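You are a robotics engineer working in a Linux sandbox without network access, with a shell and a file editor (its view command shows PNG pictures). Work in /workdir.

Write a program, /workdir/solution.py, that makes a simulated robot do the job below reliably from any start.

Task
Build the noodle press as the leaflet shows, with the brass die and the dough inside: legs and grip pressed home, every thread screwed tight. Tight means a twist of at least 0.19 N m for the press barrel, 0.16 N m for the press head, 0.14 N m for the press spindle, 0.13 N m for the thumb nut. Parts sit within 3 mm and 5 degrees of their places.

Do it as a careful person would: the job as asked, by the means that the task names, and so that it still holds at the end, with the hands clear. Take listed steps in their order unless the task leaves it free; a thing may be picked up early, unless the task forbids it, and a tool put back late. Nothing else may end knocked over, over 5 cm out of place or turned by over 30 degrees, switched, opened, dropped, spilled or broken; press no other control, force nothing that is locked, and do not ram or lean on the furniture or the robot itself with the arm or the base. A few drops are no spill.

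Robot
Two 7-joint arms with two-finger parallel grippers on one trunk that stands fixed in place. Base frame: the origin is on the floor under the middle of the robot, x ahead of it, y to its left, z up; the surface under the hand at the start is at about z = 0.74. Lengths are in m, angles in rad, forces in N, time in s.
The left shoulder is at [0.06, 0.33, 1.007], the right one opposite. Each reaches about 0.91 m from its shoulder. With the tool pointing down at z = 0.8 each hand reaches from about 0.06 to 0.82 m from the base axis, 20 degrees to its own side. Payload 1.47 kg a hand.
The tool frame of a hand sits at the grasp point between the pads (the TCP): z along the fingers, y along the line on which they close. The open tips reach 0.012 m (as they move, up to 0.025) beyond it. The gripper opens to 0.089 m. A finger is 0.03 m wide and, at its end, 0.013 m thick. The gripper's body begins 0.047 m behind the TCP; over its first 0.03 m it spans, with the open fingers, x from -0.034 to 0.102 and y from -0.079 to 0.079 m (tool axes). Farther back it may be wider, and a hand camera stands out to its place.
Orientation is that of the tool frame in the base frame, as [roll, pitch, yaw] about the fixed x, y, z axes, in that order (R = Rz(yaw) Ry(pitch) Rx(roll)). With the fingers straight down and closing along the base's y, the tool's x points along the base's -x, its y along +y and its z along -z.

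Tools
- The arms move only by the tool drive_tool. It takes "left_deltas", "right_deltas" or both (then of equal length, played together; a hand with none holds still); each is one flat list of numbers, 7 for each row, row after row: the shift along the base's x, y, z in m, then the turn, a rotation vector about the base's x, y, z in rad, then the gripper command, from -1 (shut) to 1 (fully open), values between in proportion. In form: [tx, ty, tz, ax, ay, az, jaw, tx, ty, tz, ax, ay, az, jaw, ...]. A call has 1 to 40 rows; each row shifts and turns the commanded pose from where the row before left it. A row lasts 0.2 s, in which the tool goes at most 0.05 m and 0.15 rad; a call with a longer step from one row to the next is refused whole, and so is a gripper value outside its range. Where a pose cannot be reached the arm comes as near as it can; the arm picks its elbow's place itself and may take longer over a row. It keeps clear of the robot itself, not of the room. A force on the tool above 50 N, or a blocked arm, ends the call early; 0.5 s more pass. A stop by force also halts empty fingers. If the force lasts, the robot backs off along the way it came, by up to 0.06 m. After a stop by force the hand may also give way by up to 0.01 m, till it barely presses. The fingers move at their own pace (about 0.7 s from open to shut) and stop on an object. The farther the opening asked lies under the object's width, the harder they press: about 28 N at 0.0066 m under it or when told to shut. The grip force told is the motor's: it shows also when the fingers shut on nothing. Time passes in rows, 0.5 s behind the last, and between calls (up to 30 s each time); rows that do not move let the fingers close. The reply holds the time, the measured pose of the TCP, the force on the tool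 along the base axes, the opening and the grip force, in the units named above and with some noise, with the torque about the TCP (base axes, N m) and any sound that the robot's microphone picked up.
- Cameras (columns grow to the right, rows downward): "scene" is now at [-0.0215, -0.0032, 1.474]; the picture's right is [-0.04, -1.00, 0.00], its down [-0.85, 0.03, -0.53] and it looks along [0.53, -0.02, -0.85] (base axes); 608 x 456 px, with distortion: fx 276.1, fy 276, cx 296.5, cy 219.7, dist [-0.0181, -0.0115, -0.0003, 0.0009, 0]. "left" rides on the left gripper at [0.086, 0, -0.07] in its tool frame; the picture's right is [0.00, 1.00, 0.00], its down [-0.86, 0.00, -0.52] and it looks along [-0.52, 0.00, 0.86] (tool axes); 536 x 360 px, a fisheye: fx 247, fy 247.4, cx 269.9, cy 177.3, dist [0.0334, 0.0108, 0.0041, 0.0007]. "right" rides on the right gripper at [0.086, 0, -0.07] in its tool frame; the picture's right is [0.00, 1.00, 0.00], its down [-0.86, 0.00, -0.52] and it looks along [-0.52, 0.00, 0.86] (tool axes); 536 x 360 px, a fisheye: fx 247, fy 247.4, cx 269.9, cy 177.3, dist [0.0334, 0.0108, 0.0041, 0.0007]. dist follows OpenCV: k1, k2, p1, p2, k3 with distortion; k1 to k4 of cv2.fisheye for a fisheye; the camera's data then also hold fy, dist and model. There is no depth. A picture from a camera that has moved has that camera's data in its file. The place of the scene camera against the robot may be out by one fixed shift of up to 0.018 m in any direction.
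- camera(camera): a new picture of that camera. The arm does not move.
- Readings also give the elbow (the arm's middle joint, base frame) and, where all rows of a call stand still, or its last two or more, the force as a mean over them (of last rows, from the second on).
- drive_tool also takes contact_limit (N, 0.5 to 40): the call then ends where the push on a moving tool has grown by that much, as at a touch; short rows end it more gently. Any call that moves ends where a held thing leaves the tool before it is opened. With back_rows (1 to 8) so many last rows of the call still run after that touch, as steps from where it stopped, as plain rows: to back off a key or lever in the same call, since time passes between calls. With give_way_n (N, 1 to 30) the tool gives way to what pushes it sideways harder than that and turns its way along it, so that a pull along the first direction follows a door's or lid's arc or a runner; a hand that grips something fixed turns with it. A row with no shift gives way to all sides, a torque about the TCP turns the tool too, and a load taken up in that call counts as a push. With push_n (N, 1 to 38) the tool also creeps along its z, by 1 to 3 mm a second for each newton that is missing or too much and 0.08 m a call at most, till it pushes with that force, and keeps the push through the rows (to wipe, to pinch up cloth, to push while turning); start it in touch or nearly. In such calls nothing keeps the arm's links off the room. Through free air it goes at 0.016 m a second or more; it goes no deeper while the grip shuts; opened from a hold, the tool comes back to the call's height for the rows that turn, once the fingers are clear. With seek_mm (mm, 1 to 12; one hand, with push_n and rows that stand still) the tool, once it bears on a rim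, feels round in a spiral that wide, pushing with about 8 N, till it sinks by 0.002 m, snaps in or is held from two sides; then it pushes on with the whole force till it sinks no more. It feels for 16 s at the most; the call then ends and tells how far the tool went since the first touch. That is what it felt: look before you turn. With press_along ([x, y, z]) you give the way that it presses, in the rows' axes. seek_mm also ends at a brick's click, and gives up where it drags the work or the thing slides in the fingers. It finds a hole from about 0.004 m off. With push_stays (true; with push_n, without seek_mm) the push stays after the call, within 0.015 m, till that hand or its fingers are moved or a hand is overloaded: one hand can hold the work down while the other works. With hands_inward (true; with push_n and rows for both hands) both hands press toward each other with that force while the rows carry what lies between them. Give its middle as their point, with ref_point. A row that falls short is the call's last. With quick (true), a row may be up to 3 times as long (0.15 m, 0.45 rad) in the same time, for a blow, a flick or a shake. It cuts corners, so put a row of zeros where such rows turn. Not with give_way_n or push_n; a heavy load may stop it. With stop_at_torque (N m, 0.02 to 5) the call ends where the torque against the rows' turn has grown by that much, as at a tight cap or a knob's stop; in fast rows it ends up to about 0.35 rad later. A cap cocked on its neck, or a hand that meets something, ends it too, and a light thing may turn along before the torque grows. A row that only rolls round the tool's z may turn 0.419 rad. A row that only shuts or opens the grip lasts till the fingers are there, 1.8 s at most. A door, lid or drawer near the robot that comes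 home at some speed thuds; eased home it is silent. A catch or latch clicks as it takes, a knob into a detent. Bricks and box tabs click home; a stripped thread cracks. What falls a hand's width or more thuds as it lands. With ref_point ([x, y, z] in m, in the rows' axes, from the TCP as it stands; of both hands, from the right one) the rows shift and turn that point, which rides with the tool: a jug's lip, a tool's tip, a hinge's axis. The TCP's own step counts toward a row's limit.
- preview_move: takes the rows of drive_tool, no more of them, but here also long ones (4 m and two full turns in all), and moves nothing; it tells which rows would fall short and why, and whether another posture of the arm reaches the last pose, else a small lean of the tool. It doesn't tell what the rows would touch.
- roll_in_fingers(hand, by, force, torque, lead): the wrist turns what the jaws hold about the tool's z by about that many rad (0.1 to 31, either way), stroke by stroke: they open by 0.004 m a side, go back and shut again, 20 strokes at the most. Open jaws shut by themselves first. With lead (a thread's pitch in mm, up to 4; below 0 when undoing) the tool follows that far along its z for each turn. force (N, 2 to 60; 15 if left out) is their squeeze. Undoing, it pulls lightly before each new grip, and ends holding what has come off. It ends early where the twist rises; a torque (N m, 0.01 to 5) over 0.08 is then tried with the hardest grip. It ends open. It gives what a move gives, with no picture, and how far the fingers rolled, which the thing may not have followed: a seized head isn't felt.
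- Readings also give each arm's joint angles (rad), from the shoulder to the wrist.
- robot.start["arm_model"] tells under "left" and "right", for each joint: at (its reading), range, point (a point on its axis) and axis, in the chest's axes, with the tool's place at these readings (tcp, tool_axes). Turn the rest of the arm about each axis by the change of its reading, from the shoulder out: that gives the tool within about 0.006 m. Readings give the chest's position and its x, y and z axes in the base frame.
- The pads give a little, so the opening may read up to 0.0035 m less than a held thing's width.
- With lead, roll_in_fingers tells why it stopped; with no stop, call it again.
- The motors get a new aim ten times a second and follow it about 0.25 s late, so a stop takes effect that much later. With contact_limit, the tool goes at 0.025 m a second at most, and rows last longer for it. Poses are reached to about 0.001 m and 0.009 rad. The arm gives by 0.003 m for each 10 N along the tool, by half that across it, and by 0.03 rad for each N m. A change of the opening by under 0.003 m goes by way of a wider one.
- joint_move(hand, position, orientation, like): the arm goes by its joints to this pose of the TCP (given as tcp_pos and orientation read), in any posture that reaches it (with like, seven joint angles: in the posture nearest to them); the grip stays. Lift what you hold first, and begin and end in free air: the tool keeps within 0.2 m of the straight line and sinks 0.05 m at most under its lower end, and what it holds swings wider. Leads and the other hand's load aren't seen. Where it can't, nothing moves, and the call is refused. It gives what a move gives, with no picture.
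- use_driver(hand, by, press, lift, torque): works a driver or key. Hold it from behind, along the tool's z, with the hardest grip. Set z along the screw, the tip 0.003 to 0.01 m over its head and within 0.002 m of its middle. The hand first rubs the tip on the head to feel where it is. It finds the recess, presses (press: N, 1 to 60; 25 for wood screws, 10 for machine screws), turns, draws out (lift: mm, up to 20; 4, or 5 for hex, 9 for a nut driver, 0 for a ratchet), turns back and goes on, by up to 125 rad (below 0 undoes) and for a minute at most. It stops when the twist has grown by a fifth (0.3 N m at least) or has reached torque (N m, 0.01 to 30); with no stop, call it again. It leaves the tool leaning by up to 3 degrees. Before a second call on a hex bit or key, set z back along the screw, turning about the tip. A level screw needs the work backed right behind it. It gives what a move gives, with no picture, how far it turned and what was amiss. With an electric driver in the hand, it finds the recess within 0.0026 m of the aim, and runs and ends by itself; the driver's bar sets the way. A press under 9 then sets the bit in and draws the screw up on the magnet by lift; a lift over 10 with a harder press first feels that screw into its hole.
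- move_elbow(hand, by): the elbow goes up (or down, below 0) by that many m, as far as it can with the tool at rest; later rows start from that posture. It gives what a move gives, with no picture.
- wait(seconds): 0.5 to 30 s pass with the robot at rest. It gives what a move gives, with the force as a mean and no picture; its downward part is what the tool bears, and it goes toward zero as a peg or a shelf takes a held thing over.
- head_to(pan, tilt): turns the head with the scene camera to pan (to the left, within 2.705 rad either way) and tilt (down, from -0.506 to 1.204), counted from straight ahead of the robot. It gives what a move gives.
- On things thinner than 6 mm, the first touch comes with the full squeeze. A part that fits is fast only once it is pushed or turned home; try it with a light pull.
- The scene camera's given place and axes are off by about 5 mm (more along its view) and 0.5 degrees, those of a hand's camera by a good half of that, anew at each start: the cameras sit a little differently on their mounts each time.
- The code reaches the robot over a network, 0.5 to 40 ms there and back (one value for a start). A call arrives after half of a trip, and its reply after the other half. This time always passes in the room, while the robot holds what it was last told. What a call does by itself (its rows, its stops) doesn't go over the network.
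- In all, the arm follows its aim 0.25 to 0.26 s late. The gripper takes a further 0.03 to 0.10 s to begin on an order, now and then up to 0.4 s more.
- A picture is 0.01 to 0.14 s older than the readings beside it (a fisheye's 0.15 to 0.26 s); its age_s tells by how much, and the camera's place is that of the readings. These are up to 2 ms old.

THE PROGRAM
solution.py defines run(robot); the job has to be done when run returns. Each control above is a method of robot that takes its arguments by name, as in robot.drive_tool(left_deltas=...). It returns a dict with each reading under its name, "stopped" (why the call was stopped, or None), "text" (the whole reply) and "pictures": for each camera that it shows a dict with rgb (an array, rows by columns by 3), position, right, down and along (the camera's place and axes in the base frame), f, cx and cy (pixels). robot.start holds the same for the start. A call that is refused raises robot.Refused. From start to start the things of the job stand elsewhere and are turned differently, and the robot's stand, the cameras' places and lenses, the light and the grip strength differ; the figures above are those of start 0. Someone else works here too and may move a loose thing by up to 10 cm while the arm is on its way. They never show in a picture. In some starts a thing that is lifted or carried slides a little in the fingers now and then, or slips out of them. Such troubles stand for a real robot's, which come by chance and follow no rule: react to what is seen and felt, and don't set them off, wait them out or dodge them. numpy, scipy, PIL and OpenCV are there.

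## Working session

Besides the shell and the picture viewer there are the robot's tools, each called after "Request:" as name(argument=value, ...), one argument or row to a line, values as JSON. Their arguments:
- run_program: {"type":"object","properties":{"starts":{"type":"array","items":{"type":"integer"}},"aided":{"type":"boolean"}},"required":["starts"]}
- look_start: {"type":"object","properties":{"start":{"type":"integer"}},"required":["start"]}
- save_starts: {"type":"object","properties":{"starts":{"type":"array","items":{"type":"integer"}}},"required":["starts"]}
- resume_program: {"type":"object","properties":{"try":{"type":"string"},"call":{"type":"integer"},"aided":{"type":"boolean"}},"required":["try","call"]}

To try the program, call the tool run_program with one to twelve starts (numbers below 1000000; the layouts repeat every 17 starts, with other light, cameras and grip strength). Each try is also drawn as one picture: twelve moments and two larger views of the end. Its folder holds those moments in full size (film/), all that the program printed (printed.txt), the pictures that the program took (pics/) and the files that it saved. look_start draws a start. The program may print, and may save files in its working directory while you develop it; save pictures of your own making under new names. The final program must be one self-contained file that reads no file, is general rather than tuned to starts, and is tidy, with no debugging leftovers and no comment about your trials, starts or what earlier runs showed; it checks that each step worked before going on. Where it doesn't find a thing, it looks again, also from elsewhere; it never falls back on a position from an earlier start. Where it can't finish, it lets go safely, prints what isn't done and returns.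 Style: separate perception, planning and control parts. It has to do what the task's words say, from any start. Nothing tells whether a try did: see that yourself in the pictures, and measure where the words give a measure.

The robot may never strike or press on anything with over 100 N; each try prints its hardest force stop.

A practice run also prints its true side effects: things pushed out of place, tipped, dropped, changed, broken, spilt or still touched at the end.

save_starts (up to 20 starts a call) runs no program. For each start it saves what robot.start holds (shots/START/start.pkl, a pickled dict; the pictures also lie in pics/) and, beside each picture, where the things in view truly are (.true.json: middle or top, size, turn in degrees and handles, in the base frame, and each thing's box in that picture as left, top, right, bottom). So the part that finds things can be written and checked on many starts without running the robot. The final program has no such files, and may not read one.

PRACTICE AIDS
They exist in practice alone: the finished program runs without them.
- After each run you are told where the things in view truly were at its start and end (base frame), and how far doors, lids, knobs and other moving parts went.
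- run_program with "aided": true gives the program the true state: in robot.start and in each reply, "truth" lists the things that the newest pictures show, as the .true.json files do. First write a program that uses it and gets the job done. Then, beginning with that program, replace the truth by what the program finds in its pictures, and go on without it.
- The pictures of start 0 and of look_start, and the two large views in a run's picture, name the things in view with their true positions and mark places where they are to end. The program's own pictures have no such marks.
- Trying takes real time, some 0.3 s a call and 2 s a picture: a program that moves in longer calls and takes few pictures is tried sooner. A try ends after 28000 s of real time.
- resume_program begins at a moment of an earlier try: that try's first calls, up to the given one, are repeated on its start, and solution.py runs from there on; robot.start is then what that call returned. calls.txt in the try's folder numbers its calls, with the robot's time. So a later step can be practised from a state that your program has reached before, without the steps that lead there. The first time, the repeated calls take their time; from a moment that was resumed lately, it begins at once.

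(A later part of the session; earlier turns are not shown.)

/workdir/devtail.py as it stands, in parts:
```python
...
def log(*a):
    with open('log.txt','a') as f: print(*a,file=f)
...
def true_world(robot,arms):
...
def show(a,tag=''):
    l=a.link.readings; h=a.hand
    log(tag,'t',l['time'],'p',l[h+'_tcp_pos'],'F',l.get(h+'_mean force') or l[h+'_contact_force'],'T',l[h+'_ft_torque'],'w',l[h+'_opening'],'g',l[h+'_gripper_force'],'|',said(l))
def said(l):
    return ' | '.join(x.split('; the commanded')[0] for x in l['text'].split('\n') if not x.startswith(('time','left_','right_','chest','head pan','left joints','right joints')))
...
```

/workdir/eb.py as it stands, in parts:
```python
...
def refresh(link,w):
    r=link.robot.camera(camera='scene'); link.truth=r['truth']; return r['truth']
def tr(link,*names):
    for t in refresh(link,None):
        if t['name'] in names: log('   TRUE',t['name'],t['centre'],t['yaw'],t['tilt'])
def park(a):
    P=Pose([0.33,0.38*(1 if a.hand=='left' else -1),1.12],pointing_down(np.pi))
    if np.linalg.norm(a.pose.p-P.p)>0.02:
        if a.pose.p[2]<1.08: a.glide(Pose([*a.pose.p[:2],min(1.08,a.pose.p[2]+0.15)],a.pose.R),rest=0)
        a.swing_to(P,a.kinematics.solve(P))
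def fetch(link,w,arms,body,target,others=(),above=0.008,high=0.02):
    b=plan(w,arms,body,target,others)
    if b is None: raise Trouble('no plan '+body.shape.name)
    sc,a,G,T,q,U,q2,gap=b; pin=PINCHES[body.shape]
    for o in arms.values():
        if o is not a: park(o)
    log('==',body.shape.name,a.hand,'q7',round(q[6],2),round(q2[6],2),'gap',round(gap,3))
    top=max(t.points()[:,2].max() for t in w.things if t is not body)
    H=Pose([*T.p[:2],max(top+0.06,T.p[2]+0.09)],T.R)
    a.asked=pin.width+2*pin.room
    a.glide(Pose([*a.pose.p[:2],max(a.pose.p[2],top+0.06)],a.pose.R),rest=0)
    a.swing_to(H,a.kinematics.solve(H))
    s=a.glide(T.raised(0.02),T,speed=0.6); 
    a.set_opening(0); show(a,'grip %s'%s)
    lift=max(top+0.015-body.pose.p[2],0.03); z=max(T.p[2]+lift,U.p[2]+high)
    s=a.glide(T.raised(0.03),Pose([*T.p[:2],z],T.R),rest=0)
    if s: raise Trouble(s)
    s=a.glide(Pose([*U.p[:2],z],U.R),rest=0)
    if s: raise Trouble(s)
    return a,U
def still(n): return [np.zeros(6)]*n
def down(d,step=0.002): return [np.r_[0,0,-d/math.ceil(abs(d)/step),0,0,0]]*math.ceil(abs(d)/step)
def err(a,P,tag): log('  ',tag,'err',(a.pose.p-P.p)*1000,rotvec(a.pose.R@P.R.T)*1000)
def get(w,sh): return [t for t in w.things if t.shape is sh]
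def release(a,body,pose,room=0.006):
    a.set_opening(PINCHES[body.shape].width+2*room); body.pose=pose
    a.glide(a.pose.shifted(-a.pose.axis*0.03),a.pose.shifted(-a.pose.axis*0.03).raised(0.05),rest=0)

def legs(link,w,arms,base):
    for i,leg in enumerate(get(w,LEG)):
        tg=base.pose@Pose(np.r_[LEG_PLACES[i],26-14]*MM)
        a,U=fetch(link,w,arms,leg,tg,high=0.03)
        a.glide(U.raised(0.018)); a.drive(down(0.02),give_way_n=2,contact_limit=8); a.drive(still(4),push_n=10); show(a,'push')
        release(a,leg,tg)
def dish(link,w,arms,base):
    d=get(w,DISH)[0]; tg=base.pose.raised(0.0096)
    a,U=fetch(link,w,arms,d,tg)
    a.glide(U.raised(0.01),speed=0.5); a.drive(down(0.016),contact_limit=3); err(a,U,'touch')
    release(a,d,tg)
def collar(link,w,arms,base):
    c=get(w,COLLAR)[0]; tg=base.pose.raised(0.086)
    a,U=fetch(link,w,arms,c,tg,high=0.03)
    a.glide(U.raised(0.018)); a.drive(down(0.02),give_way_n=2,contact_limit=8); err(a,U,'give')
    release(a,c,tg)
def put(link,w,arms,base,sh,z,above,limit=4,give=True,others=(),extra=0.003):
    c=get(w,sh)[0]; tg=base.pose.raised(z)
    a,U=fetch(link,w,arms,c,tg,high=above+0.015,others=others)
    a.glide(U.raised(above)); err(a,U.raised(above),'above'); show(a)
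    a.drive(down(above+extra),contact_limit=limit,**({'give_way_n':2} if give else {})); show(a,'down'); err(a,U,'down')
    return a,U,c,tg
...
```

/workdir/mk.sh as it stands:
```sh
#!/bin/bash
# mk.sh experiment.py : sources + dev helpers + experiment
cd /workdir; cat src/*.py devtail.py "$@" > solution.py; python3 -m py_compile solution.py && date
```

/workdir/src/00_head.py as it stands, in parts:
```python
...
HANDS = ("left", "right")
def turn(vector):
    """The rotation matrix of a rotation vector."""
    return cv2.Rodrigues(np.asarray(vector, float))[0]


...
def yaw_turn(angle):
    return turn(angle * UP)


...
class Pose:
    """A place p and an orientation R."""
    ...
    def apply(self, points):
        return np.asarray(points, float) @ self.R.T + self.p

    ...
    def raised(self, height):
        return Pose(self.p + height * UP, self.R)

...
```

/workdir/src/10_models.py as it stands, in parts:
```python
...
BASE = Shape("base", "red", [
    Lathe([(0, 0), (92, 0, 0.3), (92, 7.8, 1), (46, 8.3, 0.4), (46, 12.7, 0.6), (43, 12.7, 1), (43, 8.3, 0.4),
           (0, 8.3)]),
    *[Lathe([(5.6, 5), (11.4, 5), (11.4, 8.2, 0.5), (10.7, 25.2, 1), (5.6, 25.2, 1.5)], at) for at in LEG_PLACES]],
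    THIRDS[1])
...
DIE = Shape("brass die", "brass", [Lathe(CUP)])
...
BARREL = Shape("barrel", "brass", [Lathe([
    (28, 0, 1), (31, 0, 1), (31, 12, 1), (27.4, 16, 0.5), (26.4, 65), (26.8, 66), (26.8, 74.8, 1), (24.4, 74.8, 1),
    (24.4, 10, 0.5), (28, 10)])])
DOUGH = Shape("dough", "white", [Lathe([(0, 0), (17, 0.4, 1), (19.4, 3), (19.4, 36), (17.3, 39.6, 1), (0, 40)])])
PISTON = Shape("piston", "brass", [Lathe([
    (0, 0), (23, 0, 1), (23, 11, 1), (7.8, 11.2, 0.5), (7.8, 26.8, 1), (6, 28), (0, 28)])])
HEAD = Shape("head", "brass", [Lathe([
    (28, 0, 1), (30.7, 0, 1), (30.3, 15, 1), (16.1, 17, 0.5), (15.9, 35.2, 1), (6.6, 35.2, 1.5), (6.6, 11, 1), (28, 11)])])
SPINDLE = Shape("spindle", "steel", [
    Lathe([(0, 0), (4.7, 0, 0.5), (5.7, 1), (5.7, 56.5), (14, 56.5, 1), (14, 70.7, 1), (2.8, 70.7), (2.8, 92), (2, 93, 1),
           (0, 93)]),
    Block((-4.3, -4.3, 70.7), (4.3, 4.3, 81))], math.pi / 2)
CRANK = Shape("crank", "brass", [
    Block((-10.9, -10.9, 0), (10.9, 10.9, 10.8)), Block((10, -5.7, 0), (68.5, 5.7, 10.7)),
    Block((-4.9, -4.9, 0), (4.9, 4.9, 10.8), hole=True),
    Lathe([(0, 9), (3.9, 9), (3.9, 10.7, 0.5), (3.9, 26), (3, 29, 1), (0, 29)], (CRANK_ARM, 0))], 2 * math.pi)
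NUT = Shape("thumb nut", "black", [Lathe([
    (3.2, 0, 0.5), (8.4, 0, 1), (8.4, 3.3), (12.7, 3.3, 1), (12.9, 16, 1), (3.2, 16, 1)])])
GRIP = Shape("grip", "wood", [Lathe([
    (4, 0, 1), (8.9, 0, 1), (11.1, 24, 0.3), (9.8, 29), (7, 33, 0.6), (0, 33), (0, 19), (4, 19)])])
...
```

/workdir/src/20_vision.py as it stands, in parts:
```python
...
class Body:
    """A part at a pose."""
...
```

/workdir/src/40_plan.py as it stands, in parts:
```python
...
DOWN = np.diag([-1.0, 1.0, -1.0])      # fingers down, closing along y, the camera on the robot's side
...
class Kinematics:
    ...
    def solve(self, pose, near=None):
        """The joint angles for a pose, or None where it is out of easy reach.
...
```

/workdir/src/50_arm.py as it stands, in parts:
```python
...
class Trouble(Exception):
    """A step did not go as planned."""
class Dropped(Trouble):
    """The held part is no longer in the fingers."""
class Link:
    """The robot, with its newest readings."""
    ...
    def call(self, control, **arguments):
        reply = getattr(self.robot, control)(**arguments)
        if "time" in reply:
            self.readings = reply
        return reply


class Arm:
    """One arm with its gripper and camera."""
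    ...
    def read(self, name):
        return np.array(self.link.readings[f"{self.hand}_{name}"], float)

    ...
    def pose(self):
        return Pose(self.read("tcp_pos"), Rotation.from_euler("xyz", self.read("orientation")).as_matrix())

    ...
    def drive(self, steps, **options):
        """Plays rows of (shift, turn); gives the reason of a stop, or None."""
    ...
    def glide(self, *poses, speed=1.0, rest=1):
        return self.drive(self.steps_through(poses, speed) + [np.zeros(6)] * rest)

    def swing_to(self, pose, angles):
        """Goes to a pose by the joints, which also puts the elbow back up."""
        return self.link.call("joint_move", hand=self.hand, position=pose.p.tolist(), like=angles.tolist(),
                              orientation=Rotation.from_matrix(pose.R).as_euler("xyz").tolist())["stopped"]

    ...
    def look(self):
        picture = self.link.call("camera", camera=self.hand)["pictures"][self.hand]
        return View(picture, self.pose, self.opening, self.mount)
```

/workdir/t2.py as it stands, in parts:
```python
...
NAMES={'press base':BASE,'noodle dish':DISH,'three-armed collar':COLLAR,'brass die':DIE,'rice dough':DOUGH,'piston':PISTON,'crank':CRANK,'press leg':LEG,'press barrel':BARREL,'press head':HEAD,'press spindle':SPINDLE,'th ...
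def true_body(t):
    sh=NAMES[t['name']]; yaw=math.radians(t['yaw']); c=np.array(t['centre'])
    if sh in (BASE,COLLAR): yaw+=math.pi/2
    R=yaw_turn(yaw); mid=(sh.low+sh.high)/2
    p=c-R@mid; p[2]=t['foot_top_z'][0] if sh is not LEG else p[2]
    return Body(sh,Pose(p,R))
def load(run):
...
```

```bash
cd /workdir && for s in 12 16; do sed -n '/brass die/,$p' runs/012_start$s/log.txt | cut -c1-420; done
```

```text
== brass die right q7 0.02 -0.09 gap 0.005
grip None t 130.3 p [0.3646, -0.261, 0.7848] F [-0.08, -0.11, 0.3] T [0.04, 0.04, 0.0] w 0.0468 g 28.0 | 
   above err [ 0.4   -0.7   -0.364] [ 2.5472  2.5335 -5.3982]
 t 135.6 p [0.4764, 0.0163, 0.8918] F [0.5, -0.4, -0.9] T [0.02, 0.0, 0.0] w 0.0468 g 28.0 | 
down t 138.0 p [0.4767, 0.0163, 0.879] F [-0.3, -0.5, -0.6] T [-0.04, -0.02, 0.03] w 0.0468 g 27.8 | stopped in row 9 (right hand): the force on the tool changed by as much as was asked
   down err [ 0.7   -0.7    0.836] [ 2.5472  2.5335 -5.3982]
   TRUE press base [0.476, 0.017, 0.763] -90.0 0
   TRUE brass die [0.477, 0.016, 0.853] 157.0 0
== barrel right q7 0.11 -0.09 gap 0.029
grip None t 149.9 p [0.5701, -0.159, 0.8142] F [-0.56, 0.03, 1.02] T [0.09, 0.04, -0.03] w 0.0549 g 28.0 | 
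   above err [ 1.     -0.1     0.6227] [ 4.6528 -5.2457 -3.3996]
 t 154.9 p [0.477, 0.0169, 0.9314] F [-0.2, 0.5, -2.9] T [-0.05, -0.03, 0.01] w 0.0549 g 28.2 | 
down t 157.5 p [0.4771, 0.0173, 0.9156] F [0.0, 0.1, -2.5] T [-0.01, 0.03, -0.03] w 0.0549 g 28.3 | stopped in row 11 (right hand): the force on the tool changed by as much as was asked
   down err [1.1    0.3    6.8227] [ 3.241  -3.8291 -3.3992]
   TRUE press barrel [0.477, 0.017, 0.889] -90.0 3
CALL barrel 157.5
own -0.04 2.69 t 159.6 p [0.4765, 0.0172, 0.9134] F [-2.8, -2.3, -0.2] T [0.0, 0.04, 0.05] w 0.0549 g 27.3 | 
   own err [0.5    0.2    4.6227] [   -8.2821    -2.8456 -2804.3951]
   TRUE press base [0.476, 0.017, 0.763] -90.0 0
   TRUE press barrel [0.476, 0.017, 0.887] 109.0 0
2.69 2.69
regrip t 161.9 p [0.4765, 0.018, 0.913] F [-1.87, -0.48, 0.47] T [-0.01, -0.04, 0.0] w 0.0548 g 27.7 | 
own 2.69 3.08 t 163.1 p [0.4736, 0.018, 0.9006] F [-2.9, -1.0, -0.7] T [-0.11, 0.12, 0.06] w 0.0544 g 27.2 | stops so far: 1, the hardest at 50 N | stopped in row 3 (right hand): the force on the tool passed its limit at 50 N (the readings are from after the stop)
   own err [-2.4     1.     -8.1773] [  58.4098   32.264  2964.8916]
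   TRUE press base [0.474, 0.018, 0.763] -90.0 0
   TRUE press barrel [0.475, 0.019, 0.887] 75.0 0
3.056 3.056
regrip t 165.6 p [0.4751, 0.0195, 0.9047] F [-0.23, -1.94, 0.49] T [0.03, -0.03, 0.04] w 0.0543 g 28.3 | stops so far: 1, the hardest at 50 N
own 3.06 3.08 t 166.6 p [0.4743, 0.0184, 0.902] F [0.7, -3.6, -6.4] T [-0.15, -0.07, 0.05] w 0.0535 g 26.0 | right hand out of reach, approached as far as the arm can: row 2 (row 2: joint 7 at its end (1 is at the shoulder); short by 0.0 m and 0.244 rad) | stops so far: 1, the hardest at 50 N
   own err [-1.7     1.4    -6.7773] [  45.6087   17.9324 2403.3971]
   TRUE press base [0.475, 0.017, 0.763] -90.0 0
   TRUE press barrel [0.475, 0.018, 0.887] 37.0 0
3.079 3.079
regrip t 169.5 p [0.4745, 0.0182, 0.9018] F [0.17, -0.29, -0.09] T [0.02, 0.01, 0.01] w 0.0538 g 27.9 | stops so far: 1, the hardest at 50 N
own 3.08 3.08 t 170.3 p [0.4745, 0.0182, 0.9018] F [-0.3, -0.2, -0.1] T [0.01, 0.0, 0.0] w 0.0538 g 27.6 | right hand out of reach, approached as far as the arm can: row 1 (row 1: joint 7 at its end (1 is at the shoulder); short by 0.0 m and 0.401 rad) | stops so far: 1, the hardest at 50 N
   own err [-1.5     1.2    -6.9773] [  45.0877   19.1108 2403.4166]
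   TRUE press base [0.475, 0.017, 0.763] -90.0 0
   TRUE press barrel [0.475, 0.018, 0.886] 37.0 0
3.079 3.079
regrip t 172.6 p [0.4745, 0.0182, 0.9019] F [-0.05, -0.09, 0.17] T [0.01, 0.02, 0.01] w 0.0537 g 28.0 | stops so far: 1, the hardest at 50 N
own 3.08 3.08 t 173.3 p [0.4745, 0.0182, 0.9019] F [0.0, 0.1, -0.4] T [0.0, 0.01, 0.05] w 0.0537 g 27.9 | right hand out of reach, approached as far as the arm can: row 1 (row 1: joint 7 at its end (1 is at the shoulder); short by 0.0 m and 0.401 rad) | stops so far: 1, the hardest at 50 N
   own err [-1.5     1.2    -6.8773] [  45.6087   17.9324 2403.3971]
   TRUE press base [0.475, 0.017, 0.763] -90.0 0
   TRUE press barrel [0.475, 0.018, 0.886] 37.0 0
3.079 3.079
regrip t 175.7 p [0.4744, 0.0182, 0.9019] F [0.0, 0.06, 0.16] T [0.02, 0.01, -0.02] w 0.0534 g 28.6 | stops so far: 1, the hardest at 50 N
== brass die right q7 -0.21 -0.02 gap 0.005
grip None t 128.4 p [0.5225, -0.3406, 0.7826] F [-0.14, -0.06, 0.11] T [-0.01, -0.02, 0.01] w 0.0462 g 20.6 | 
   above err [-1.2   -1.2   -0.864] [1.123  3.9555 1.5982]
 t 134.2 p [0.4788, 0.0688, 0.8913] F [-1.4, 0.5, -0.8] T [-0.01, -0.02, 0.0] w 0.0462 g 20.1 | 
down t 136.8 p [0.4795, 0.0694, 0.8766] F [-0.3, -0.1, 0.1] T [0.0, 0.04, 0.03] w 0.0462 g 21.1 | stopped in row 9 (right hand): the force on the tool changed by as much as was asked
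   down err [-0.5   -0.6   -1.564] [0.4153 4.662  1.5964]
   TRUE press base [0.48, 0.07, 0.763] -90.0 0
   TRUE brass die [0.48, 0.07, 0.853] 68.0 0
== barrel left q7 0.18 0.16 gap 0.029
grip None t 155.1 p [0.5659, -0.1109, 0.8135] F [-0.16, -0.21, 0.13] T [0.07, -0.01, -0.02] w 0.0549 g 21.2 | 
   above err [ 0.6    -0.8     0.2227] [-0.0557 -4.305   1.7023]
 t 160.3 p [0.4806, 0.0692, 0.931] F [0.5, -0.1, -2.7] T [-0.01, 0.01, -0.07] w 0.0549 g 20.2 | 
down t 162.8 p [0.4808, 0.0701, 0.9139] F [-0.8, -0.1, -3.6] T [-0.03, 0.0, 0.02] w 0.0549 g 20.7 | stopped in row 11 (left hand): the force on the tool changed by as much as was asked
   down err [0.8    0.1    5.1227] [-0.0557 -4.305   1.7023]
   TRUE press barrel [0.481, 0.07, 0.888] 67.0 0
CALL barrel 162.8
roll {'by': 6.28, 'force': 20, 'torque': 0.3, 'lead': 2.5} t 190.5 p [0.4804, 0.0704, 0.911] F [0.06, 0.18, -0.03] T [0.0, 0.01, -0.03] w 0.0696 g 0.0 | fingers rolled: 6.283 | strokes: 4
   roll err [0.4    0.4    2.2227] [ 3.2761 -6.7487  6.713 ]
   TRUE press base [0.48, 0.07, 0.763] -90.0 0
   TRUE press barrel [0.481, 0.07, 0.885] 67.0 0
roll {'by': 6.28, 'force': 20, 'torque': 0.3, 'lead': 2.5} t 225.0 p [0.4799, 0.0703, 0.9086] F [-0.13, 0.13, 0.11] T [-0.01, 0.02, 0.04] w 0.0696 g 0.0 | fingers rolled: 6.109 | strokes: 5 | stopped: the twist at the wrist rose to the torque asked for
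   roll err [-0.1     0.3    -0.1773] [  4.8279 -11.4702  57.737 ]
   TRUE press base [0.48, 0.07, 0.763] -90.0 0
   TRUE press barrel [0.48, 0.07, 0.882] 68.0 0
roll {'by': 6.28, 'force': 20, 'torque': 0.3, 'lead': 2.5} t 237.0 p [0.4798, 0.07, 0.9084] F [0.12, -0.09, 0.15] T [0.0, 0.0, 0.04] w 0.0696 g 0.1 | fingers rolled: 0.035 | strokes: 2 | stopped: the twist at the wrist rose to the torque asked for
   roll err [-0.2     0.     -0.3773] [   0.345   -11.4669 -174.271 ]
   TRUE press base [0.48, 0.07, 0.763] -90.0 0
   TRUE press barrel [0.48, 0.07, 0.882] 68.0 0
roll {'by': 6.28, 'force': 20, 'torque': 0.3, 'lead': 2.5} t 248.6 p [0.4796, 0.0705, 0.9083] F [-0.1, 0.06, 0.18] T [0.0, 0.01, 0.0] w 0.068 g 0.0 | fingers rolled: 0.035 | strokes: 2 | stopped: the twist at the wrist rose to the torque asked for
   roll err [-0.4     0.5    -0.4773] [   0.3629  -10.6194 -258.2733]
   TRUE press base [0.48, 0.07, 0.763] -90.0 0
   TRUE press barrel [0.48, 0.07, 0.882] 68.0 0
```

```bash
cd /workdir && mkdir -p starts && cat >> devtail.py <<'EOF'
import os,json
SEED=int(os.getcwd().split('start')[-1]) if 'start' in os.getcwd() else -1
def revive(robot):
    """on a resumed run, put the first start's model back"""
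    f=f'/workdir/starts/{SEED}.pkl'
    if robot.start['time']<0.01:
        if 'truth' in robot.start or not os.path.exists(f): pickle.dump(dict(robot.start),open(f,'wb'))
        return False
    old=pickle.load(open(f,'rb'))
    for k in ('arm_model','truth'):
        if k in old: robot.start[k]=old[k]
    return True
EOF
cat > e3.py <<'EOF'
def screw(link,a,U,name,pitch,torque,n):
    tot=0
    for k in range(n):
        r=link.call('roll_in_fingers',hand=a.hand,by=6.28*(1 if k<2 else 2),force=20,torque=torque,lead=pitch); a.asked=a.opening
        log('  roll',r['time'],said(r)); err(a,U,''); tr(link,name)
        if r['stopped']: break
    tr(link,'press base')
def run(robot):
    resumed=revive(robot)
    link=Link(robot); arms={h:Arm(link,h) for h in HANDS}; w=true_world(robot,arms)
    base=get(w,BASE)[0]; log(base.pose.p,base.pose.yaw)
    try:
        legs(link,w,arms,base); dish(link,w,arms,base); collar(link,w,arms,base)
        a,U,c,tg=put(link,w,arms,base,DIE,0.094,0.014); release(a,c,tg)
        a,U,c,tg=put(link,w,arms,base,BARREL,0.0945,0.022)
        screw(link,a,U,'press barrel',3,0.29,3); release(a,c,tg)
        a,U,c,tg=put(link,w,arms,base,DOUGH,0.1695-0.021,0.026,extra=0); release(a,c,base.pose.raised(0.097),0.004); tr(link,'rice dough')
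        a,U,c,tg=put(link,w,arms,base,PISTON,0.1695-0.022,0.027,extra=0); release(a,c,base.pose.raised(0.137),0.002); tr(link,'piston','rice dough')
        a,U,c,tg=put(link,w,arms,base,HEAD,0.1595,0.016); tr(link,'press head')
        screw(link,a,U,'press head',3,0.24,3); release(a,c,tg)
        log('CALL spindle',link.readings['time'])
        a,U,c,tg=put(link,w,arms,base,SPINDLE,0.1945-0.008,0.013); tr(link,'press spindle')
        screw(link,a,U,'press spindle',3,0.21,9); tr(link,'piston','rice dough')
        a.glide(a.pose.raised(0.05))
    except Exception: log(traceback.format_exc())
EOF
./mk.sh eb.py e3.py
```

```text
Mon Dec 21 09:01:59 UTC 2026
```

Request:
run_program(
  starts=[12,16],
  aided=true,
)

```text
start 12: the program ran to its end; ended at 550 s after 148 calls; force stops 0; side effects: none; picture: runs/013_start12/film.png
truly, at the start (base frame, m): press base middle [0.476, 0.017, 0.763], turned -90.0 degrees; noodle dish middle [0.439, 0.386, 0.763], turned 101.0 degrees; three-armed collar middle [0.436, 0.216, 0.758], turned -100.0 degrees; brass die middle [0.365, -0.262, 0.759], turned 124.0 degrees; rice dough middle [0.517, -0.411, 0.77], turned 116.0 degrees; piston middle [0.545, -0.246, 0.764], turned 107.0 degrees; crank middle [0.403, -0.135, 0.764], turned -99.0 degrees; press leg middle [0.622, 0.398, 0.81], turned -90.0 degrees; press leg middle [0.623, 0.328, 0.81], turned -90.0 degrees; press leg middle [0.624, 0.258, 0.81], turned -90.0 degrees; press barrel middle [0.57, -0.159, 0.787], turned -123.0 degrees; press head middle [0.595, -0.332, 0.767], turned -12.0 degrees; press spindle middle [0.71, 0.299, 0.786], turned 48.0 degrees; thumb nut middle [0.322, -0.139, 0.752], turned 113.0 degrees; wooden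 grip middle [0.444, -0.389, 0.766], turned -145.0 degrees; steel die middle [0.472, -0.138, 0.759], turned -90.0 degrees
truly, at the end (base frame, m): press base middle [0.476, 0.017, 0.763], turned -90.0 degrees; noodle dish middle [0.475, 0.017, 0.773], turned 67.0 degrees; three-armed collar middle [0.494, 0.017, 0.845], turned -90.0 degrees; brass die middle [0.476, 0.018, 0.853], turned 158.0 degrees; rice dough middle [0.477, 0.017, 0.868], turned 158.0 degrees; piston middle [0.476, 0.017, 0.902], turned 135.0 degrees; crank middle [0.403, -0.135, 0.764], turned -99.0 degrees; press leg middle [0.548, 0.017, 0.807], turned -135.0 degrees; press leg middle [0.439, 0.079, 0.807], turned -135.0 degrees; press leg middle [0.44, -0.046, 0.807], turned -135.0 degrees; press barrel middle [0.476, 0.017, 0.882], turned -179.0 degrees; press head middle [0.476, 0.017, 0.927], turned -5.0 degrees; press spindle middle [0.476, 0.017, 0.963], turned -148.0 degrees; thumb nut middle [0.322, -0.139, 0.752], turned 112.0 degrees; wooden grip middle [0.444, -0.389, 0.766], turned -145.0 degrees; green board middle [0.506, 0.017, 0.745], turned -90.0 degrees

start 16: the program ran to its end; ended at 129 s after 62 calls; force stops 0; side effects: none; picture: runs/013_start16/film.png
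truly, at the start (base frame, m): press base middle [0.48, 0.07, 0.763], turned -90.0 degrees; noodle dish middle [0.484, 0.424, 0.763], turned -36.0 degrees; three-armed collar middle [0.423, 0.244, 0.758], turned -177.0 degrees; brass die middle [0.524, -0.341, 0.759], turned 33.0 degrees; rice dough middle [0.383, -0.347, 0.77], turned 54.0 degrees; piston middle [0.477, -0.222, 0.764], turned -86.0 degrees; crank middle [0.651, 0.057, 0.764], turned -35.0 degrees; press leg middle [0.63, 0.45, 0.81], turned -90.0 degrees; press leg middle [0.63, 0.38, 0.81], turned -90.0 degrees; press leg middle [0.63, 0.31, 0.81], turned -90.0 degrees; press barrel middle [0.566, -0.111, 0.787], turned 59.0 degrees; press head middle [0.604, -0.211, 0.767], turned -82.0 degrees; press spindle middle [0.66, 0.184, 0.796], turned -95.0 degrees; thumb nut middle [0.65, -0.025, 0.758], turned -28.0 degrees; wooden grip middle [0.384, -0.193, 0.766], turned -47.0 degrees; steel die middle [0.475, -0.085, 0.759], turned -90.0 degrees
truly, at the end (base frame, m): press base middle [0.48, 0.07, 0.763], turned -90.0 degrees; noodle dish middle [0.479, 0.07, 0.773], turned -68.0 degrees; three-armed collar middle [0.471, 0.054, 0.845], turned 150.0 degrees; brass die middle [0.527, -0.34, 0.759], turned 36.0 degrees; rice dough middle [0.383, -0.347, 0.77], turned 54.0 degrees; piston middle [0.477, -0.222, 0.764], turned -86.0 degrees; crank middle [0.651, 0.057, 0.764], turned -35.0 degrees; press leg middle [0.552, 0.07, 0.807], turned -135.0 degrees; press leg middle [0.444, 0.132, 0.807], turned -135.0 degrees; press leg middle [0.444, 0.008, 0.807], turned -135.0 degrees; press barrel middle [0.566, -0.111, 0.787], turned 59.0 degrees; press head middle [0.604, -0.211, 0.767],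 turned -82.0 degrees; press spindle middle [0.66, 0.184, 0.796], turned -95.0 degrees; thumb nut middle [0.65, -0.025, 0.758], turned -28.0 degrees; wooden grip middle [0.384, -0.193, 0.766], turned -47.0 degrees; steel die middle [0.475, -0.085, 0.759], turned -90.0 degrees
```

```bash
cd /workdir; sed -n '/== barrel/,$p' runs/013_start12/log.txt | cut -c1-260;  sed -n '/== barrel/,$p' runs/013_start16/log.txt | grep -E "==|roll|TRUE|Trou" | cut -c1-200
```

```text
== barrel right q7 0.11 -0.09 gap 0.029
grip None t 148.4 p [0.569, -0.1567, 0.8145] F [0.09, -0.45, 0.22] T [0.02, -0.06, 0.04] w 0.055 g 28.2 | 
   above err [ 1.7    -0.6     0.4227] [-1.1275 -1.1248 -2.3982]
 t 153.3 p [0.4777, 0.0164, 0.9317] F [0.4, -0.3, -3.2] T [0.03, 0.03, 0.02] w 0.055 g 27.9 | 
down t 155.8 p [0.4773, 0.0176, 0.9161] F [-0.7, 0.4, -2.7] T [0.03, 0.04, -0.02] w 0.055 g 27.8 | stopped in row 11 (right hand): the force on the tool changed by as much as was asked
   down err [1.3    0.6    6.8227] [-1.1241  1.7036 -2.3986]
  roll 183.2 fingers rolled: 6.283 | strokes: 4
    err [0.1    0.8    4.5227] [ 1.1408  3.9504 -7.4017]
   TRUE press barrel [0.476, 0.017, 0.885] -91.0 0
  roll 210.2 fingers rolled: 6.283 | strokes: 4
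    err [-0.1     0.2     2.1227] [-0.2482 12.4407 -6.4367]
   TRUE press barrel [0.476, 0.017, 0.882] -91.0 0
  roll 224.8 fingers rolled: 1.536 | strokes: 3 | stopped: the twist at the wrist rose to the torque asked for
    err [ 0.3    -0.3     1.4227] [  -1.2473    9.7371 -556.4099]
   TRUE press barrel [0.476, 0.017, 0.882] -178.0 0
   TRUE press base [0.476, 0.017, 0.763] -90.0 0
== dough right q7 -0.24 -0.09 gap 0.006
grip None t 237.3 p [0.5162, -0.4116, 0.7986] F [0.27, -0.25, -0.12] T [-0.01, -0.01, 0.02] w 0.0374 g 27.7 | 
   above err [ 0.1    -1.     -1.0067] [ 1.0122 -6.0731  5.5928]
 t 243.6 p [0.4761, 0.016, 0.9731] F [0.0, 1.3, -0.3] T [-0.01, 0.01, 0.01] w 0.0374 g 28.2 | 
down t 246.7 p [0.4764, 0.0159, 0.9468] F [0.1, -0.3, -0.5] T [-0.01, -0.01, 0.0] w 0.0374 g 27.5 | 
   down err [ 0.4    -1.1    -1.3067] [ 1.0122 -6.0731  5.5928]
   TRUE rice dough [0.477, 0.017, 0.868] 158.0 0
== piston right q7 -0.13 -0.09 gap 0.0
grip None t 258.0 p [0.5454, -0.2465, 0.792] F [0.22, 0.01, 0.29] T [0.04, 0.0, 0.0] w 0.0158 g 27.9 | 
   above err [ 0.     -0.1     0.5585] [1.1241 1.1282 3.6018]
 t 263.7 p [0.476, 0.0169, 0.9687] F [0.3, -0.9, -1.7] T [0.0, 0.02, 0.01] w 0.0158 g 27.6 | 
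down t 267.0 p [0.4762, 0.0167, 0.9424] F [-0.7, 0.1, -1.8] T [0.0, -0.02, 0.01] w 0.0158 g 28.6 | 
   down err [ 0.2    -0.3     1.2585] [1.1241 1.1282 3.6018]
   TRUE rice dough [0.477, 0.017, 0.868] 158.0 0
   TRUE piston [0.476, 0.017, 0.902] 136.0 0
== head right q7 -0.19 -0.09 gap 0.01
grip None t 280.0 p [0.5949, -0.3345, 0.7924] F [-0.3, 0.71, 0.28] T [0.03, 0.05, 0.04] w 0.0318 g 28.1 | 
   above err [ 0.6     1.7    -0.3467] [-6.0757  0.9964 -0.3892]
 t 285.9 p [0.4766, 0.0187, 0.9692] F [-0.2, -0.4, -3.9] T [-0.03, 0.0, 0.01] w 0.0318 g 28.0 | 
down t 288.0 p [0.4766, 0.0181, 0.9578] F [-0.3, 0.7, -4.6] T [-0.01, 0.0, 0.02] w 0.0318 g 28.3 | stopped in row 8 (right hand): the force on the tool changed by as much as was asked
   down err [0.6    1.1    4.2533] [-7.4908  2.4071  0.6144]
   TRUE press head [0.476, 0.017, 0.933] 22.0 0
  roll 316.1 fingers rolled: 6.283 | strokes: 4
    err [-0.5     0.5     1.8533] [-11.0236  -1.146    3.6319]
   TRUE press head [0.476, 0.017, 0.93] 22.0 0
  roll 344.0 fingers rolled: 6.283 | strokes: 4
    err [-0.4     0.3    -1.4467] [-18.0854  -4.0053   5.6796]
   TRUE press head [0.476, 0.017, 0.927] 21.0 0
  roll 355.9 fingers rolled: 0.209 | strokes: 2 | stopped: the twist at the wrist rose to the torque asked for
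    err [-0.3     0.2    -1.5467] [  -9.8346   -4.5352 -333.3843]
   TRUE press head [0.476, 0.017, 0.927] -5.0 0
   TRUE press base [0.476, 0.017, 0.763] -90.0 0
CALL spindle 358.0
== spindle left q7 0.1 -0.14 gap 0.045
grip None t 371.4 p [0.71, 0.2998, 0.817] F [0.0, -0.13, 0.07] T [0.02, 0.01, -0.02] w 0.027 g 27.1 | 
   above err [-0.2  0.   0.8] [-1.8316 -0.9983  3.3976]
 t 377.4 p [0.4758, 0.017, 1.0276] F [0.0, 0.7, -0.7] T [-0.01, 0.01, 0.0] w 0.027 g 28.3 | 
down t 379.6 p [0.4762, 0.017, 1.0115] F [-0.5, 0.7, -1.4] T [0.01, 0.0, 0.0] w 0.027 g 28.2 | 
   down err [ 0.2  0.  -2.3] [-1.8316 -0.9983  3.3976]
   TRUE press spindle [0.476, 0.017, 0.981] 0.0 0
  roll 406.6 fingers rolled: 6.283 | strokes: 4
    err [ 0.2 -0.3 -4.8] [5.3683 0.2972 3.391 ]
   TRUE press spindle [0.476, 0.017, 0.973] -1.0 0
  roll 433.9 fingers rolled: 6.283 | strokes: 4
    err [-0.5  0.  -6.8] [15.9735  1.0223  3.3345]
   TRUE press spindle [0.476, 0.017, 0.971] 0.0 0
  roll 483.2 fingers rolled: 12.566 | strokes: 6
    err [ -0.1  -0.4 -10. ] [26.5813  0.28   -0.7784]
   TRUE press spindle [0.476, 0.017, 0.967] 0.0 0
  roll 532.8 fingers rolled: 12.566 | strokes: 6
    err [  0.3  -0.9 -13.4] [38.6017 -6.0686  0.0348]
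   TRUE press spindle [0.476, 0.017, 0.964] 0.0 0
  roll 548.2 fingers rolled: 1.885 | strokes: 3 | stopped: the twist at the wrist rose to the torque asked for
    err [ -0.5  -0.7 -14.4] [   41.7794    14.6175 -1537.1396]
   TRUE press spindle [0.476, 0.017, 0.963] -148.0 0
   TRUE press base [0.476, 0.017, 0.763] -90.0 0
   TRUE rice dough [0.477, 0.017, 0.868] 158.0 0
   TRUE piston [0.476, 0.017, 0.902] 135.0 0
```

```bash
cd /workdir && sed -n '/== brass/,$p' runs/013_start16/log.txt | cut -c1-300; tail -5 runs/013_start16/calls.txt | cut -c1-250; tail -3 runs/013_start12/calls.txt | cut -c1-200; ls -la --time-style=full-iso runs/013_start12/pics/*.png | awk '{print $7,$9}' | cut -c1-8,19- | sed 's/runs.*pics.//' | tr '\n' ' '
```

```text
== brass die right q7 -0.21 -0.02 gap 0.006
grip None t 126.4 p [0.523, -0.3401, 0.783] F [0.09, -0.16, 0.02] T [0.01, -0.01, -0.02] w 0.0464 g 20.5 | 
Traceback (most recent call last):
  File "solution.py", line 927, in run
    a,U,c,tg=put(link,w,arms,base,DIE,0.094,0.014); release(a,c,tg)
             ~~~^^^^^^^^^^^^^^^^^^^^^^^^^^^^^^^^^^
  File "solution.py", line 908, in put
    a,U=fetch(link,w,arms,c,tg,high=above+0.015,others=others)
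        ~~~~~^^^^^^^^^^^^^^^^^^^^^^^^^^^^^^^^^^^^^^^^^^^^^^^^^
  File "solution.py", line 878, in fetch
    if s: raise Trouble(s)
          ^^^^^^^^^^^^^^^^
<run_path>.Trouble: stopped in row 6 (right hand): the held thing left the tool; the commanded pose is now the measured one

58 121.1 s drive_tool
59 122.6 s joint_move
60 125.0 s drive_tool
61 126.4 s drive_tool
62 128.8 s drive_tool
146 548.2 s camera
147 548.2 s camera
148 549.7 s drive_tool
00:00:00 000_left.png 00:00:00 000_right.png 00:00:00 000_scene.png 00:00:00 100_scene.png 00:00:00 103_scene.png 00:00:00 106_scene.png 00:00:00 107_scene.png 00:00:00 121_scene.png 00:00:00 133_scene.png 00:00:00 143_scene.png 00:00:00 146_scene.png 00:00:00 149_scene.png 00:00:00 151_scene.png 00:00:00 152_scene.png 00:00:00 166_scene.png 00:00:00 169_scene.png 00:00:00 172_scene.png 00:00:00 175_scene.png 00:00:00 178_scene.png 00:00:00 180_scene.png 00:00:00 181_scene.png 00:00:00 182_scene.png 
```

```bash
cd /workdir && python3 - <<'EOF'
s=open('eb.py').read()
s=s.replace("def fetch(link,w,arms,body,target,others=(),above=0.008,high=0.02):","""def fetch(link,w,arms,body,target,others=(),high=0.02):
    for k in range(4):
        try: return fetch1(link,w,arms,body,target,others,high=high)
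        except Dropped as e:
            a=e.args[1]; log('DROP',body.shape.name,link.readings['time'],e.args[0][:20],'tool',a.pose.p,'from',body.pose.p); park(a)
            ts=[t for t in refresh(link,w) if NAMES.get(t['name']) is body.shape]
            ts=[t for t in ts if not any(o is not body and np.linalg.norm(o.middle-t['centre'])<0.006 for o in get(w,body.shape))]
            log('   now',[(t['centre'],t['yaw'],t['tilt']) for t in ts])
            if not ts or ts[0]['tilt']>8: raise Trouble('fell over')
            body.pose=true_body(ts[0]).pose
def fetch1(link,w,arms,body,target,others=(),above=0.008,high=0.02):""")
s=s.replace("if s: raise Trouble(s)","if s: raise Dropped(s,a)")
open('eb.py','w').write(s)
EOF
cat > e3.py <<'EOF'
def screw(link,a,U,name,pitch,torque,n,turns=2.5):
    for k in range(n):
        r=link.call('roll_in_fingers',hand=a.hand,by=6.28*turns,force=20,torque=torque,lead=pitch); a.asked=a.opening
        log('  roll',r['time'],said(r)); err(a,U,''); tr(link,name)
        if r['stopped']: break
        a.glide(Pose([*U.p[:2],a.pose.p[2]],U.R))
def now(link,name): return [true_body(t) for t in refresh(link,None) if t['name']==name][0]
def run(robot):
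    resumed=revive(robot)
    link=Link(robot); arms={h:Arm(link,h) for h in HANDS}; w=true_world(robot,arms)
    base=get(w,BASE)[0]; log(base.pose.p,base.pose.yaw)
    try:
        legs(link,w,arms,base); dish(link,w,arms,base); collar(link,w,arms,base)
        a,U,c,tg=put(link,w,arms,base,DIE,0.094,0.014); release(a,c,tg)
        a,U,c,tg=put(link,w,arms,base,BARREL,0.0945,0.022)
        screw(link,a,U,'press barrel',3,0.29,2,3); release(a,c,tg)
        a,U,c,tg=put(link,w,arms,base,DOUGH,0.1695-0.021,0.026,extra=0); release(a,c,base.pose.raised(0.097),0.004)
        a,U,c,tg=put(link,w,arms,base,PISTON,0.1695-0.022,0.027,extra=0); release(a,c,base.pose.raised(0.137),0.002)
        a,U,c,tg=put(link,w,arms,base,HEAD,0.1595,0.016)
        screw(link,a,U,'press head',3,0.24,2,3); release(a,c,tg)
        a,U,c,tg=put(link,w,arms,base,SPINDLE,0.1665,0.034); tr(link,'press spindle')
        screw(link,a,U,'press spindle',1.75,0.21,4); release(a,c,tg); park(a)
        sp=now(link,'press spindle'); c.pose=sp.pose; log('CALL crank',link.readings['time'],sp.pose.p,sp.pose.yaw)
        a,U,c,tg=put(link,w,arms,sp,CRANK,0.0707,0.028,limit=6); release(a,c,tg); park(a); tr(link,'crank','press spindle')
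        cr=now(link,'crank'); c.pose=cr.pose
        a,U,c,tg=put(link,w,arms,sp,NUT,0.0814,0.017); tr(link,'thumb nut')
        screw(link,a,U,'thumb nut',1.0,0.19,8,1.5); release(a,c,tg); park(a); tr(link,'crank','press spindle','press base')
        cr=now(link,'crank'); pin=Body(GRIP,Pose(cr.pose.apply([0.061,0,0])))
        a,U,c,tg=put(link,w,arms,pin,GRIP,0.0107,0.024,limit=5); tr(link,'wooden grip')
        for f in (6,10,14):
            a.drive(still(5),push_n=f); show(a,'push%d'%f); err(a,U,'push')
        a.drive(down(-0.004,0.001),contact_limit=3); show(a,'pull'); err(a,U,'pull')
        release(a,c,tg); park(a); tr(link,'wooden grip','crank','thumb nut')
        for yaw in (0.9,-1.5):
            R=yaw_turn(yaw)@turn([0,-0.75,0])@DOWN; P=Pose(base.pose.p+[0,0,0.17]-R@[-0.517,0,0.856]*0.24-R@[0.086,0,-0.07],R)
            a=arms['right' if yaw>0 else 'left']; q=a.kinematics.solve(P)
            if q is not None: a.swing_to(P,q); a.drive(still(2)); a.look(); park(a)
    except Exception: log(traceback.format_exc())
EOF
./mk.sh eb.py e3.py
```

```text
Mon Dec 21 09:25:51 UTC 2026
```

Request:
run_program(
  starts=[7,16,24,33],
  aided=true,
)

```text
start 7: the program ran to its end; ended at 350 s after 116 calls; force stops 0; side effects: none; picture: runs/014_start7/film.png
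truly, at the start (base frame, m): press base middle [0.348, 0.007, 0.763], turned -179.0 degrees; noodle dish middle [0.34, 0.392, 0.763], turned -73.0 degrees; three-armed collar middle [0.378, 0.219, 0.758], turned 147.0 degrees; brass die middle [0.521, -0.372, 0.759], turned -66.0 degrees; rice dough middle [0.294, -0.255, 0.77], turned 87.0 degrees; piston middle [0.486, -0.175, 0.764], turned -77.0 degrees; crank middle [0.312, -0.152, 0.764], turned 94.0 degrees; press leg middle [0.53, 0.4, 0.81], turned -90.0 degrees; press leg middle [0.53, 0.33, 0.81], turned -90.0 degrees; press leg middle [0.53, 0.26, 0.81], turned -90.0 degrees; press barrel middle [0.551, -0.017, 0.787], turned 152.0 degrees; press head middle [0.294, -0.399, 0.767], turned -135.0 degrees; press spindle middle [0.594, 0.082, 0.786], turned 178.0 degrees; thumb nut middle [0.434, -0.3, 0.758], turned 42.0 degrees; wooden grip middle [0.492, -0.433, 0.757], turned 97.0 degrees; steel die middle [0.375, -0.135, 0.759], turned -90.0 degrees
truly, at the end (base frame, m): press base middle [0.348, 0.007, 0.763], turned -179.0 degrees; noodle dish middle [0.346, 0.007, 0.773], turned -111.0 degrees; three-armed collar middle [0.348, -0.011, 0.845], turned -180.0 degrees; brass die middle [0.348, 0.006, 0.853], turned -22.0 degrees; rice dough middle [0.348, 0.007, 0.868], turned 112.0 degrees; piston middle [0.347, 0.006, 0.902], turned -48.0 degrees; crank middle [0.312, -0.152, 0.764], turned 94.0 degrees; press leg middle [0.349, -0.065, 0.807], turned -179.0 degrees; press leg middle [0.41, 0.044, 0.807], turned -111.0 degrees; press leg middle [0.285, 0.042, 0.807], turned -134.0 degrees; press barrel middle [0.348, 0.007, 0.882], turned -25.0 degrees; press head middle [0.348, 0.007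, 0.927], turned -60.0 degrees; press spindle middle [0.594, 0.082, 0.786], turned 178.0 degrees; thumb nut middle [0.434, -0.3, 0.758], turned 42.0 degrees; wooden grip middle [0.492, -0.433, 0.757], turned 97.0 degrees; green board middle [0.41, 0.02, 0.745], turned -90.0 degrees

start 16: the program ran to its end; ended at 369 s after 125 calls; force stops 0; side effects: none; picture: runs/014_start16/film.png
truly, at the start (base frame, m): press base middle [0.48, 0.07, 0.763], turned -90.0 degrees; noodle dish middle [0.484, 0.424, 0.763], turned -36.0 degrees; three-armed collar middle [0.423, 0.244, 0.758], turned -177.0 degrees; brass die middle [0.524, -0.341, 0.759], turned 33.0 degrees; rice dough middle [0.383, -0.347, 0.77], turned 54.0 degrees; piston middle [0.477, -0.222, 0.764], turned -86.0 degrees; crank middle [0.651, 0.057, 0.764], turned -35.0 degrees; press leg middle [0.63, 0.45, 0.81], turned -90.0 degrees; press leg middle [0.63, 0.38, 0.81], turned -90.0 degrees; press leg middle [0.63, 0.31, 0.81], turned -90.0 degrees; press barrel middle [0.566, -0.111, 0.787], turned 59.0 degrees; press head middle [0.604, -0.211, 0.767], turned -82.0 degrees; press spindle middle [0.66, 0.184, 0.796], turned -95.0 degrees; thumb nut middle [0.65, -0.025, 0.758], turned -28.0 degrees; wooden grip middle [0.384, -0.193, 0.766], turned -47.0 degrees; steel die middle [0.475, -0.085, 0.759], turned -90.0 degrees
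truly, at the end (base frame, m): press base middle [0.48, 0.07, 0.763], turned -90.0 degrees; noodle dish middle [0.479, 0.069, 0.773], turned -70.0 degrees; three-armed collar middle [0.471, 0.054, 0.845], turned 150.0 degrees; brass die middle [0.472, -0.33, 0.759], turned 26.0 degrees; rice dough middle [0.482, 0.069, 0.857], turned 115.0 degrees; piston middle [0.483, 0.069, 0.892], turned -44.0 degrees; crank middle [0.651, 0.057, 0.764], turned -35.0 degrees; press leg middle [0.552, 0.07, 0.807], turned -135.0 degrees; press leg middle [0.444, 0.132, 0.807], turned -135.0 degrees; press leg middle [0.444, 0.008, 0.807], turned -135.0 degrees; press barrel middle [0.48, 0.07, 0.882], turned 71.0 degrees; press head middle [0.48, 0.07, 0.927], turned -42.0 degrees; press spindle middle [0.655, 0.149, 0.762], turned -114.0 degrees; thumb nut middle [0.65, -0.025, 0.758], turned -28.0 degrees; wooden grip middle [0.384, -0.193, 0.766], turned -47.0 degrees

start 24: the program ran to its end; ended at 347 s after 115 calls; force stops 0; side effects: none; picture: runs/014_start24/film.png
truly, at the start (base frame, m): press base middle [0.348, 0.007, 0.763], turned -179.0 degrees; noodle dish middle [0.34, 0.392, 0.763], turned -73.0 degrees; three-armed collar middle [0.378, 0.219, 0.758], turned 147.0 degrees; brass die middle [0.521, -0.372, 0.759], turned -66.0 degrees; rice dough middle [0.294, -0.255, 0.77], turned 87.0 degrees; piston middle [0.486, -0.175, 0.764], turned -77.0 degrees; crank middle [0.312, -0.152, 0.764], turned 94.0 degrees; press leg middle [0.53, 0.4, 0.81], turned -90.0 degrees; press leg middle [0.53, 0.33, 0.81], turned -90.0 degrees; press leg middle [0.53, 0.26, 0.81], turned -90.0 degrees; press barrel middle [0.551, -0.017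, 0.787], turned 152.0 degrees; press head middle [0.294, -0.399, 0.767], turned -135.0 degrees; press spindle middle [0.594, 0.082, 0.786], turned 178.0 degrees; thumb nut middle [0.434, -0.3, 0.758], turned 42.0 degrees; wooden grip middle [0.492, -0.433, 0.757], turned 97.0 degrees; green board middle [0.41, 0.02, 0.745], turned -90.0 degrees
truly, at the end (base frame, m): press base middle [0.348, 0.007, 0.763], turned -179.0 degrees; noodle dish middle [0.347, 0.007, 0.773], turned -110.0 degrees; three-armed collar middle [0.349, -0.011, 0.845], turned -179.0 degrees; brass die middle [0.348, 0.006, 0.853], turned -21.0 degrees; rice dough middle [0.349, 0.006, 0.868], turned 112.0 degrees; piston middle [0.348, 0.006, 0.902], turned -45.0 degrees; crank middle [0.312, -0.152, 0.764], turned 94.0 degrees; press leg middle [0.349, -0.065, 0.807], turned -179.0 degrees; press leg middle [0.41, 0.044, 0.807], turned -111.0 degrees; press leg middle [0.285, 0.042, 0.807], turned -134.0 degrees; press barrel middle [0.349, 0.007, 0.882], turned 20.0 degrees; press head middle [0.349, 0.007, 0.927], turned -66.0 degrees; press spindle middle [0.594, 0.082, 0.786], turned 178.0 degrees; thumb nut middle [0.434, -0.3, 0.758], turned 42.0 degrees; wooden grip middle [0.492, -0.433, 0.757], turned 97.0 degrees; green board middle [0.41, 0.02, 0.745], turned -90.0 degrees

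start 33: the program ran to its end; ended at 273 s after 104 calls; force stops 0; side effects: none; picture: runs/014_start33/film.png
truly, at the start (base frame, m): press base middle [0.48, 0.07, 0.763], turned -90.0 degrees; noodle dish middle [0.484, 0.424, 0.763], turned -36.0 degrees; three-armed collar middle [0.423, 0.244, 0.758], turned -177.0 degrees; brass die middle [0.524, -0.341, 0.759], turned 33.0 degrees; rice dough middle [0.383, -0.347, 0.77], turned 54.0 degrees; piston middle [0.477, -0.222, 0.764], turned -86.0 degrees; crank middle [0.651, 0.057, 0.764], turned -35.0 degrees; press leg middle [0.63, 0.45, 0.81], turned -90.0 degrees; press leg middle [0.63, 0.38, 0.81], turned -90.0 degrees; press leg middle [0.63, 0.31, 0.81], turned -90.0 degrees; press barrel middle [0.566, -0.111, 0.787], turned 59.0 degrees; press head middle [0.604, -0.211, 0.767], turned -82.0 degrees; press spindle middle [0.66, 0.184, 0.796], turned -95.0 degrees; thumb nut middle [0.65, -0.025, 0.758], turned -28.0 degrees; wooden grip middle [0.384, -0.193, 0.766], turned -47.0 degrees; wooden block middle [0.63, 0.345, 0.765], turned -90.0 degrees
truly, at the end (base frame, m): press base middle [0.48, 0.07, 0.763], turned -90.0 degrees; noodle dish middle [0.427, 0.406, 0.763], turned -22.0 degrees; three-armed collar middle [0.471, 0.054, 0.845], turned 150.0 degrees; brass die middle [0.48, 0.07, 0.853], turned 70.0 degrees; rice dough middle [0.48, 0.07, 0.868], turned 110.0 degrees; piston middle [0.477, -0.222, 0.764], turned -86.0 degrees; crank middle [0.651, 0.057, 0.764], turned -35.0 degrees; press leg middle [0.552, 0.07, 0.807], turned -135.0 degrees; press leg middle [0.444, 0.133, 0.807], turned -135.0 degrees; press leg middle [0.444, 0.008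, 0.807], turned -135.0 degrees; press barrel middle [0.48, 0.07, 0.882], turned -94.0 degrees; press head middle [0.604, -0.211, 0.767], turned -82.0 degrees; press spindle middle [0.66, 0.184, 0.796], turned -95.0 degrees; thumb nut middle [0.65, -0.025, 0.758], turned -28.0 degrees; wooden grip middle [0.384, -0.193, 0.766], turned -47.0 degrees
```

```bash
cd /workdir; for s in 7 16 24 33; do echo "#### $s"; grep -A1 DROP runs/014_start$s/log.txt; tail -1 runs/014_start$s/log.txt;  grep -c == runs/014_start$s/log.txt; done
```

```text
#### 7

11
#### 16
DROP spindle 365.3 stopped in row 8 (le tool [0.6603 0.1849 1.0285] from [0.66   0.184  0.7495]
   now [([0.655, 0.149, 0.762], -114.0, 82)]

11
#### 24

11
#### 33
DROP barrel 153.6 stopped in row 6 (le tool [ 0.5663 -0.1099  0.9471] from [ 0.566  -0.111   0.7496]
   now [([0.567, -0.112, 0.787], 59.0, 0)]

10
```

```bash
cd /workdir && tail -4 runs/014_start7/log.txt | cut -c1-300; tail -3 runs/014_start24/log.txt | cut -c1-300; tail -4 runs/014_start33/log.txt | cut -c1-300; grep -A2 "== dish" runs/014_start33/log.txt | cut -c1-200; grep -A2 "== brass" runs/014_start16/log.txt | cut -c1-200
```

```text
    return self.link.call("joint_move", hand=self.hand, position=pose.p.tolist(), like=angles.tolist(),
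                                                                                       ^^^^^^^^^^^^^
AttributeError: 'NoneType' object has no attribute 'tolist'

                                                                                       ^^^^^^^^^^^^^
AttributeError: 'NoneType' object has no attribute 'tolist'

    return self.link.call("joint_move", hand=self.hand, position=pose.p.tolist(), like=angles.tolist(),
                                                                                       ^^^^^^^^^^^^^
AttributeError: 'NoneType' object has no attribute 'tolist'

== dish left q7 0.24 0.09 gap 0.005
grip None t 83.0 p [0.4373, 0.3948, 0.7824] F [-0.31, -0.05, 1.47] T [-0.03, 0.03, 0.0] w 0.0 g 20.6 | 
   touch err [-0.2844  1.2    -7.1287] [ 2.0063  2.4021 -5.2013]
== brass die right q7 -0.21 -0.02 gap 0.006
grip None t 129.3 p [0.5229, -0.3399, 0.7828] F [0.24, 0.77, 2.52] T [0.03, 0.0, -0.03] w 0.0 g 16.6 | 
   above err [-0.6   -1.6   -0.564] [-1.1151 -3.9577  5.5982]
```

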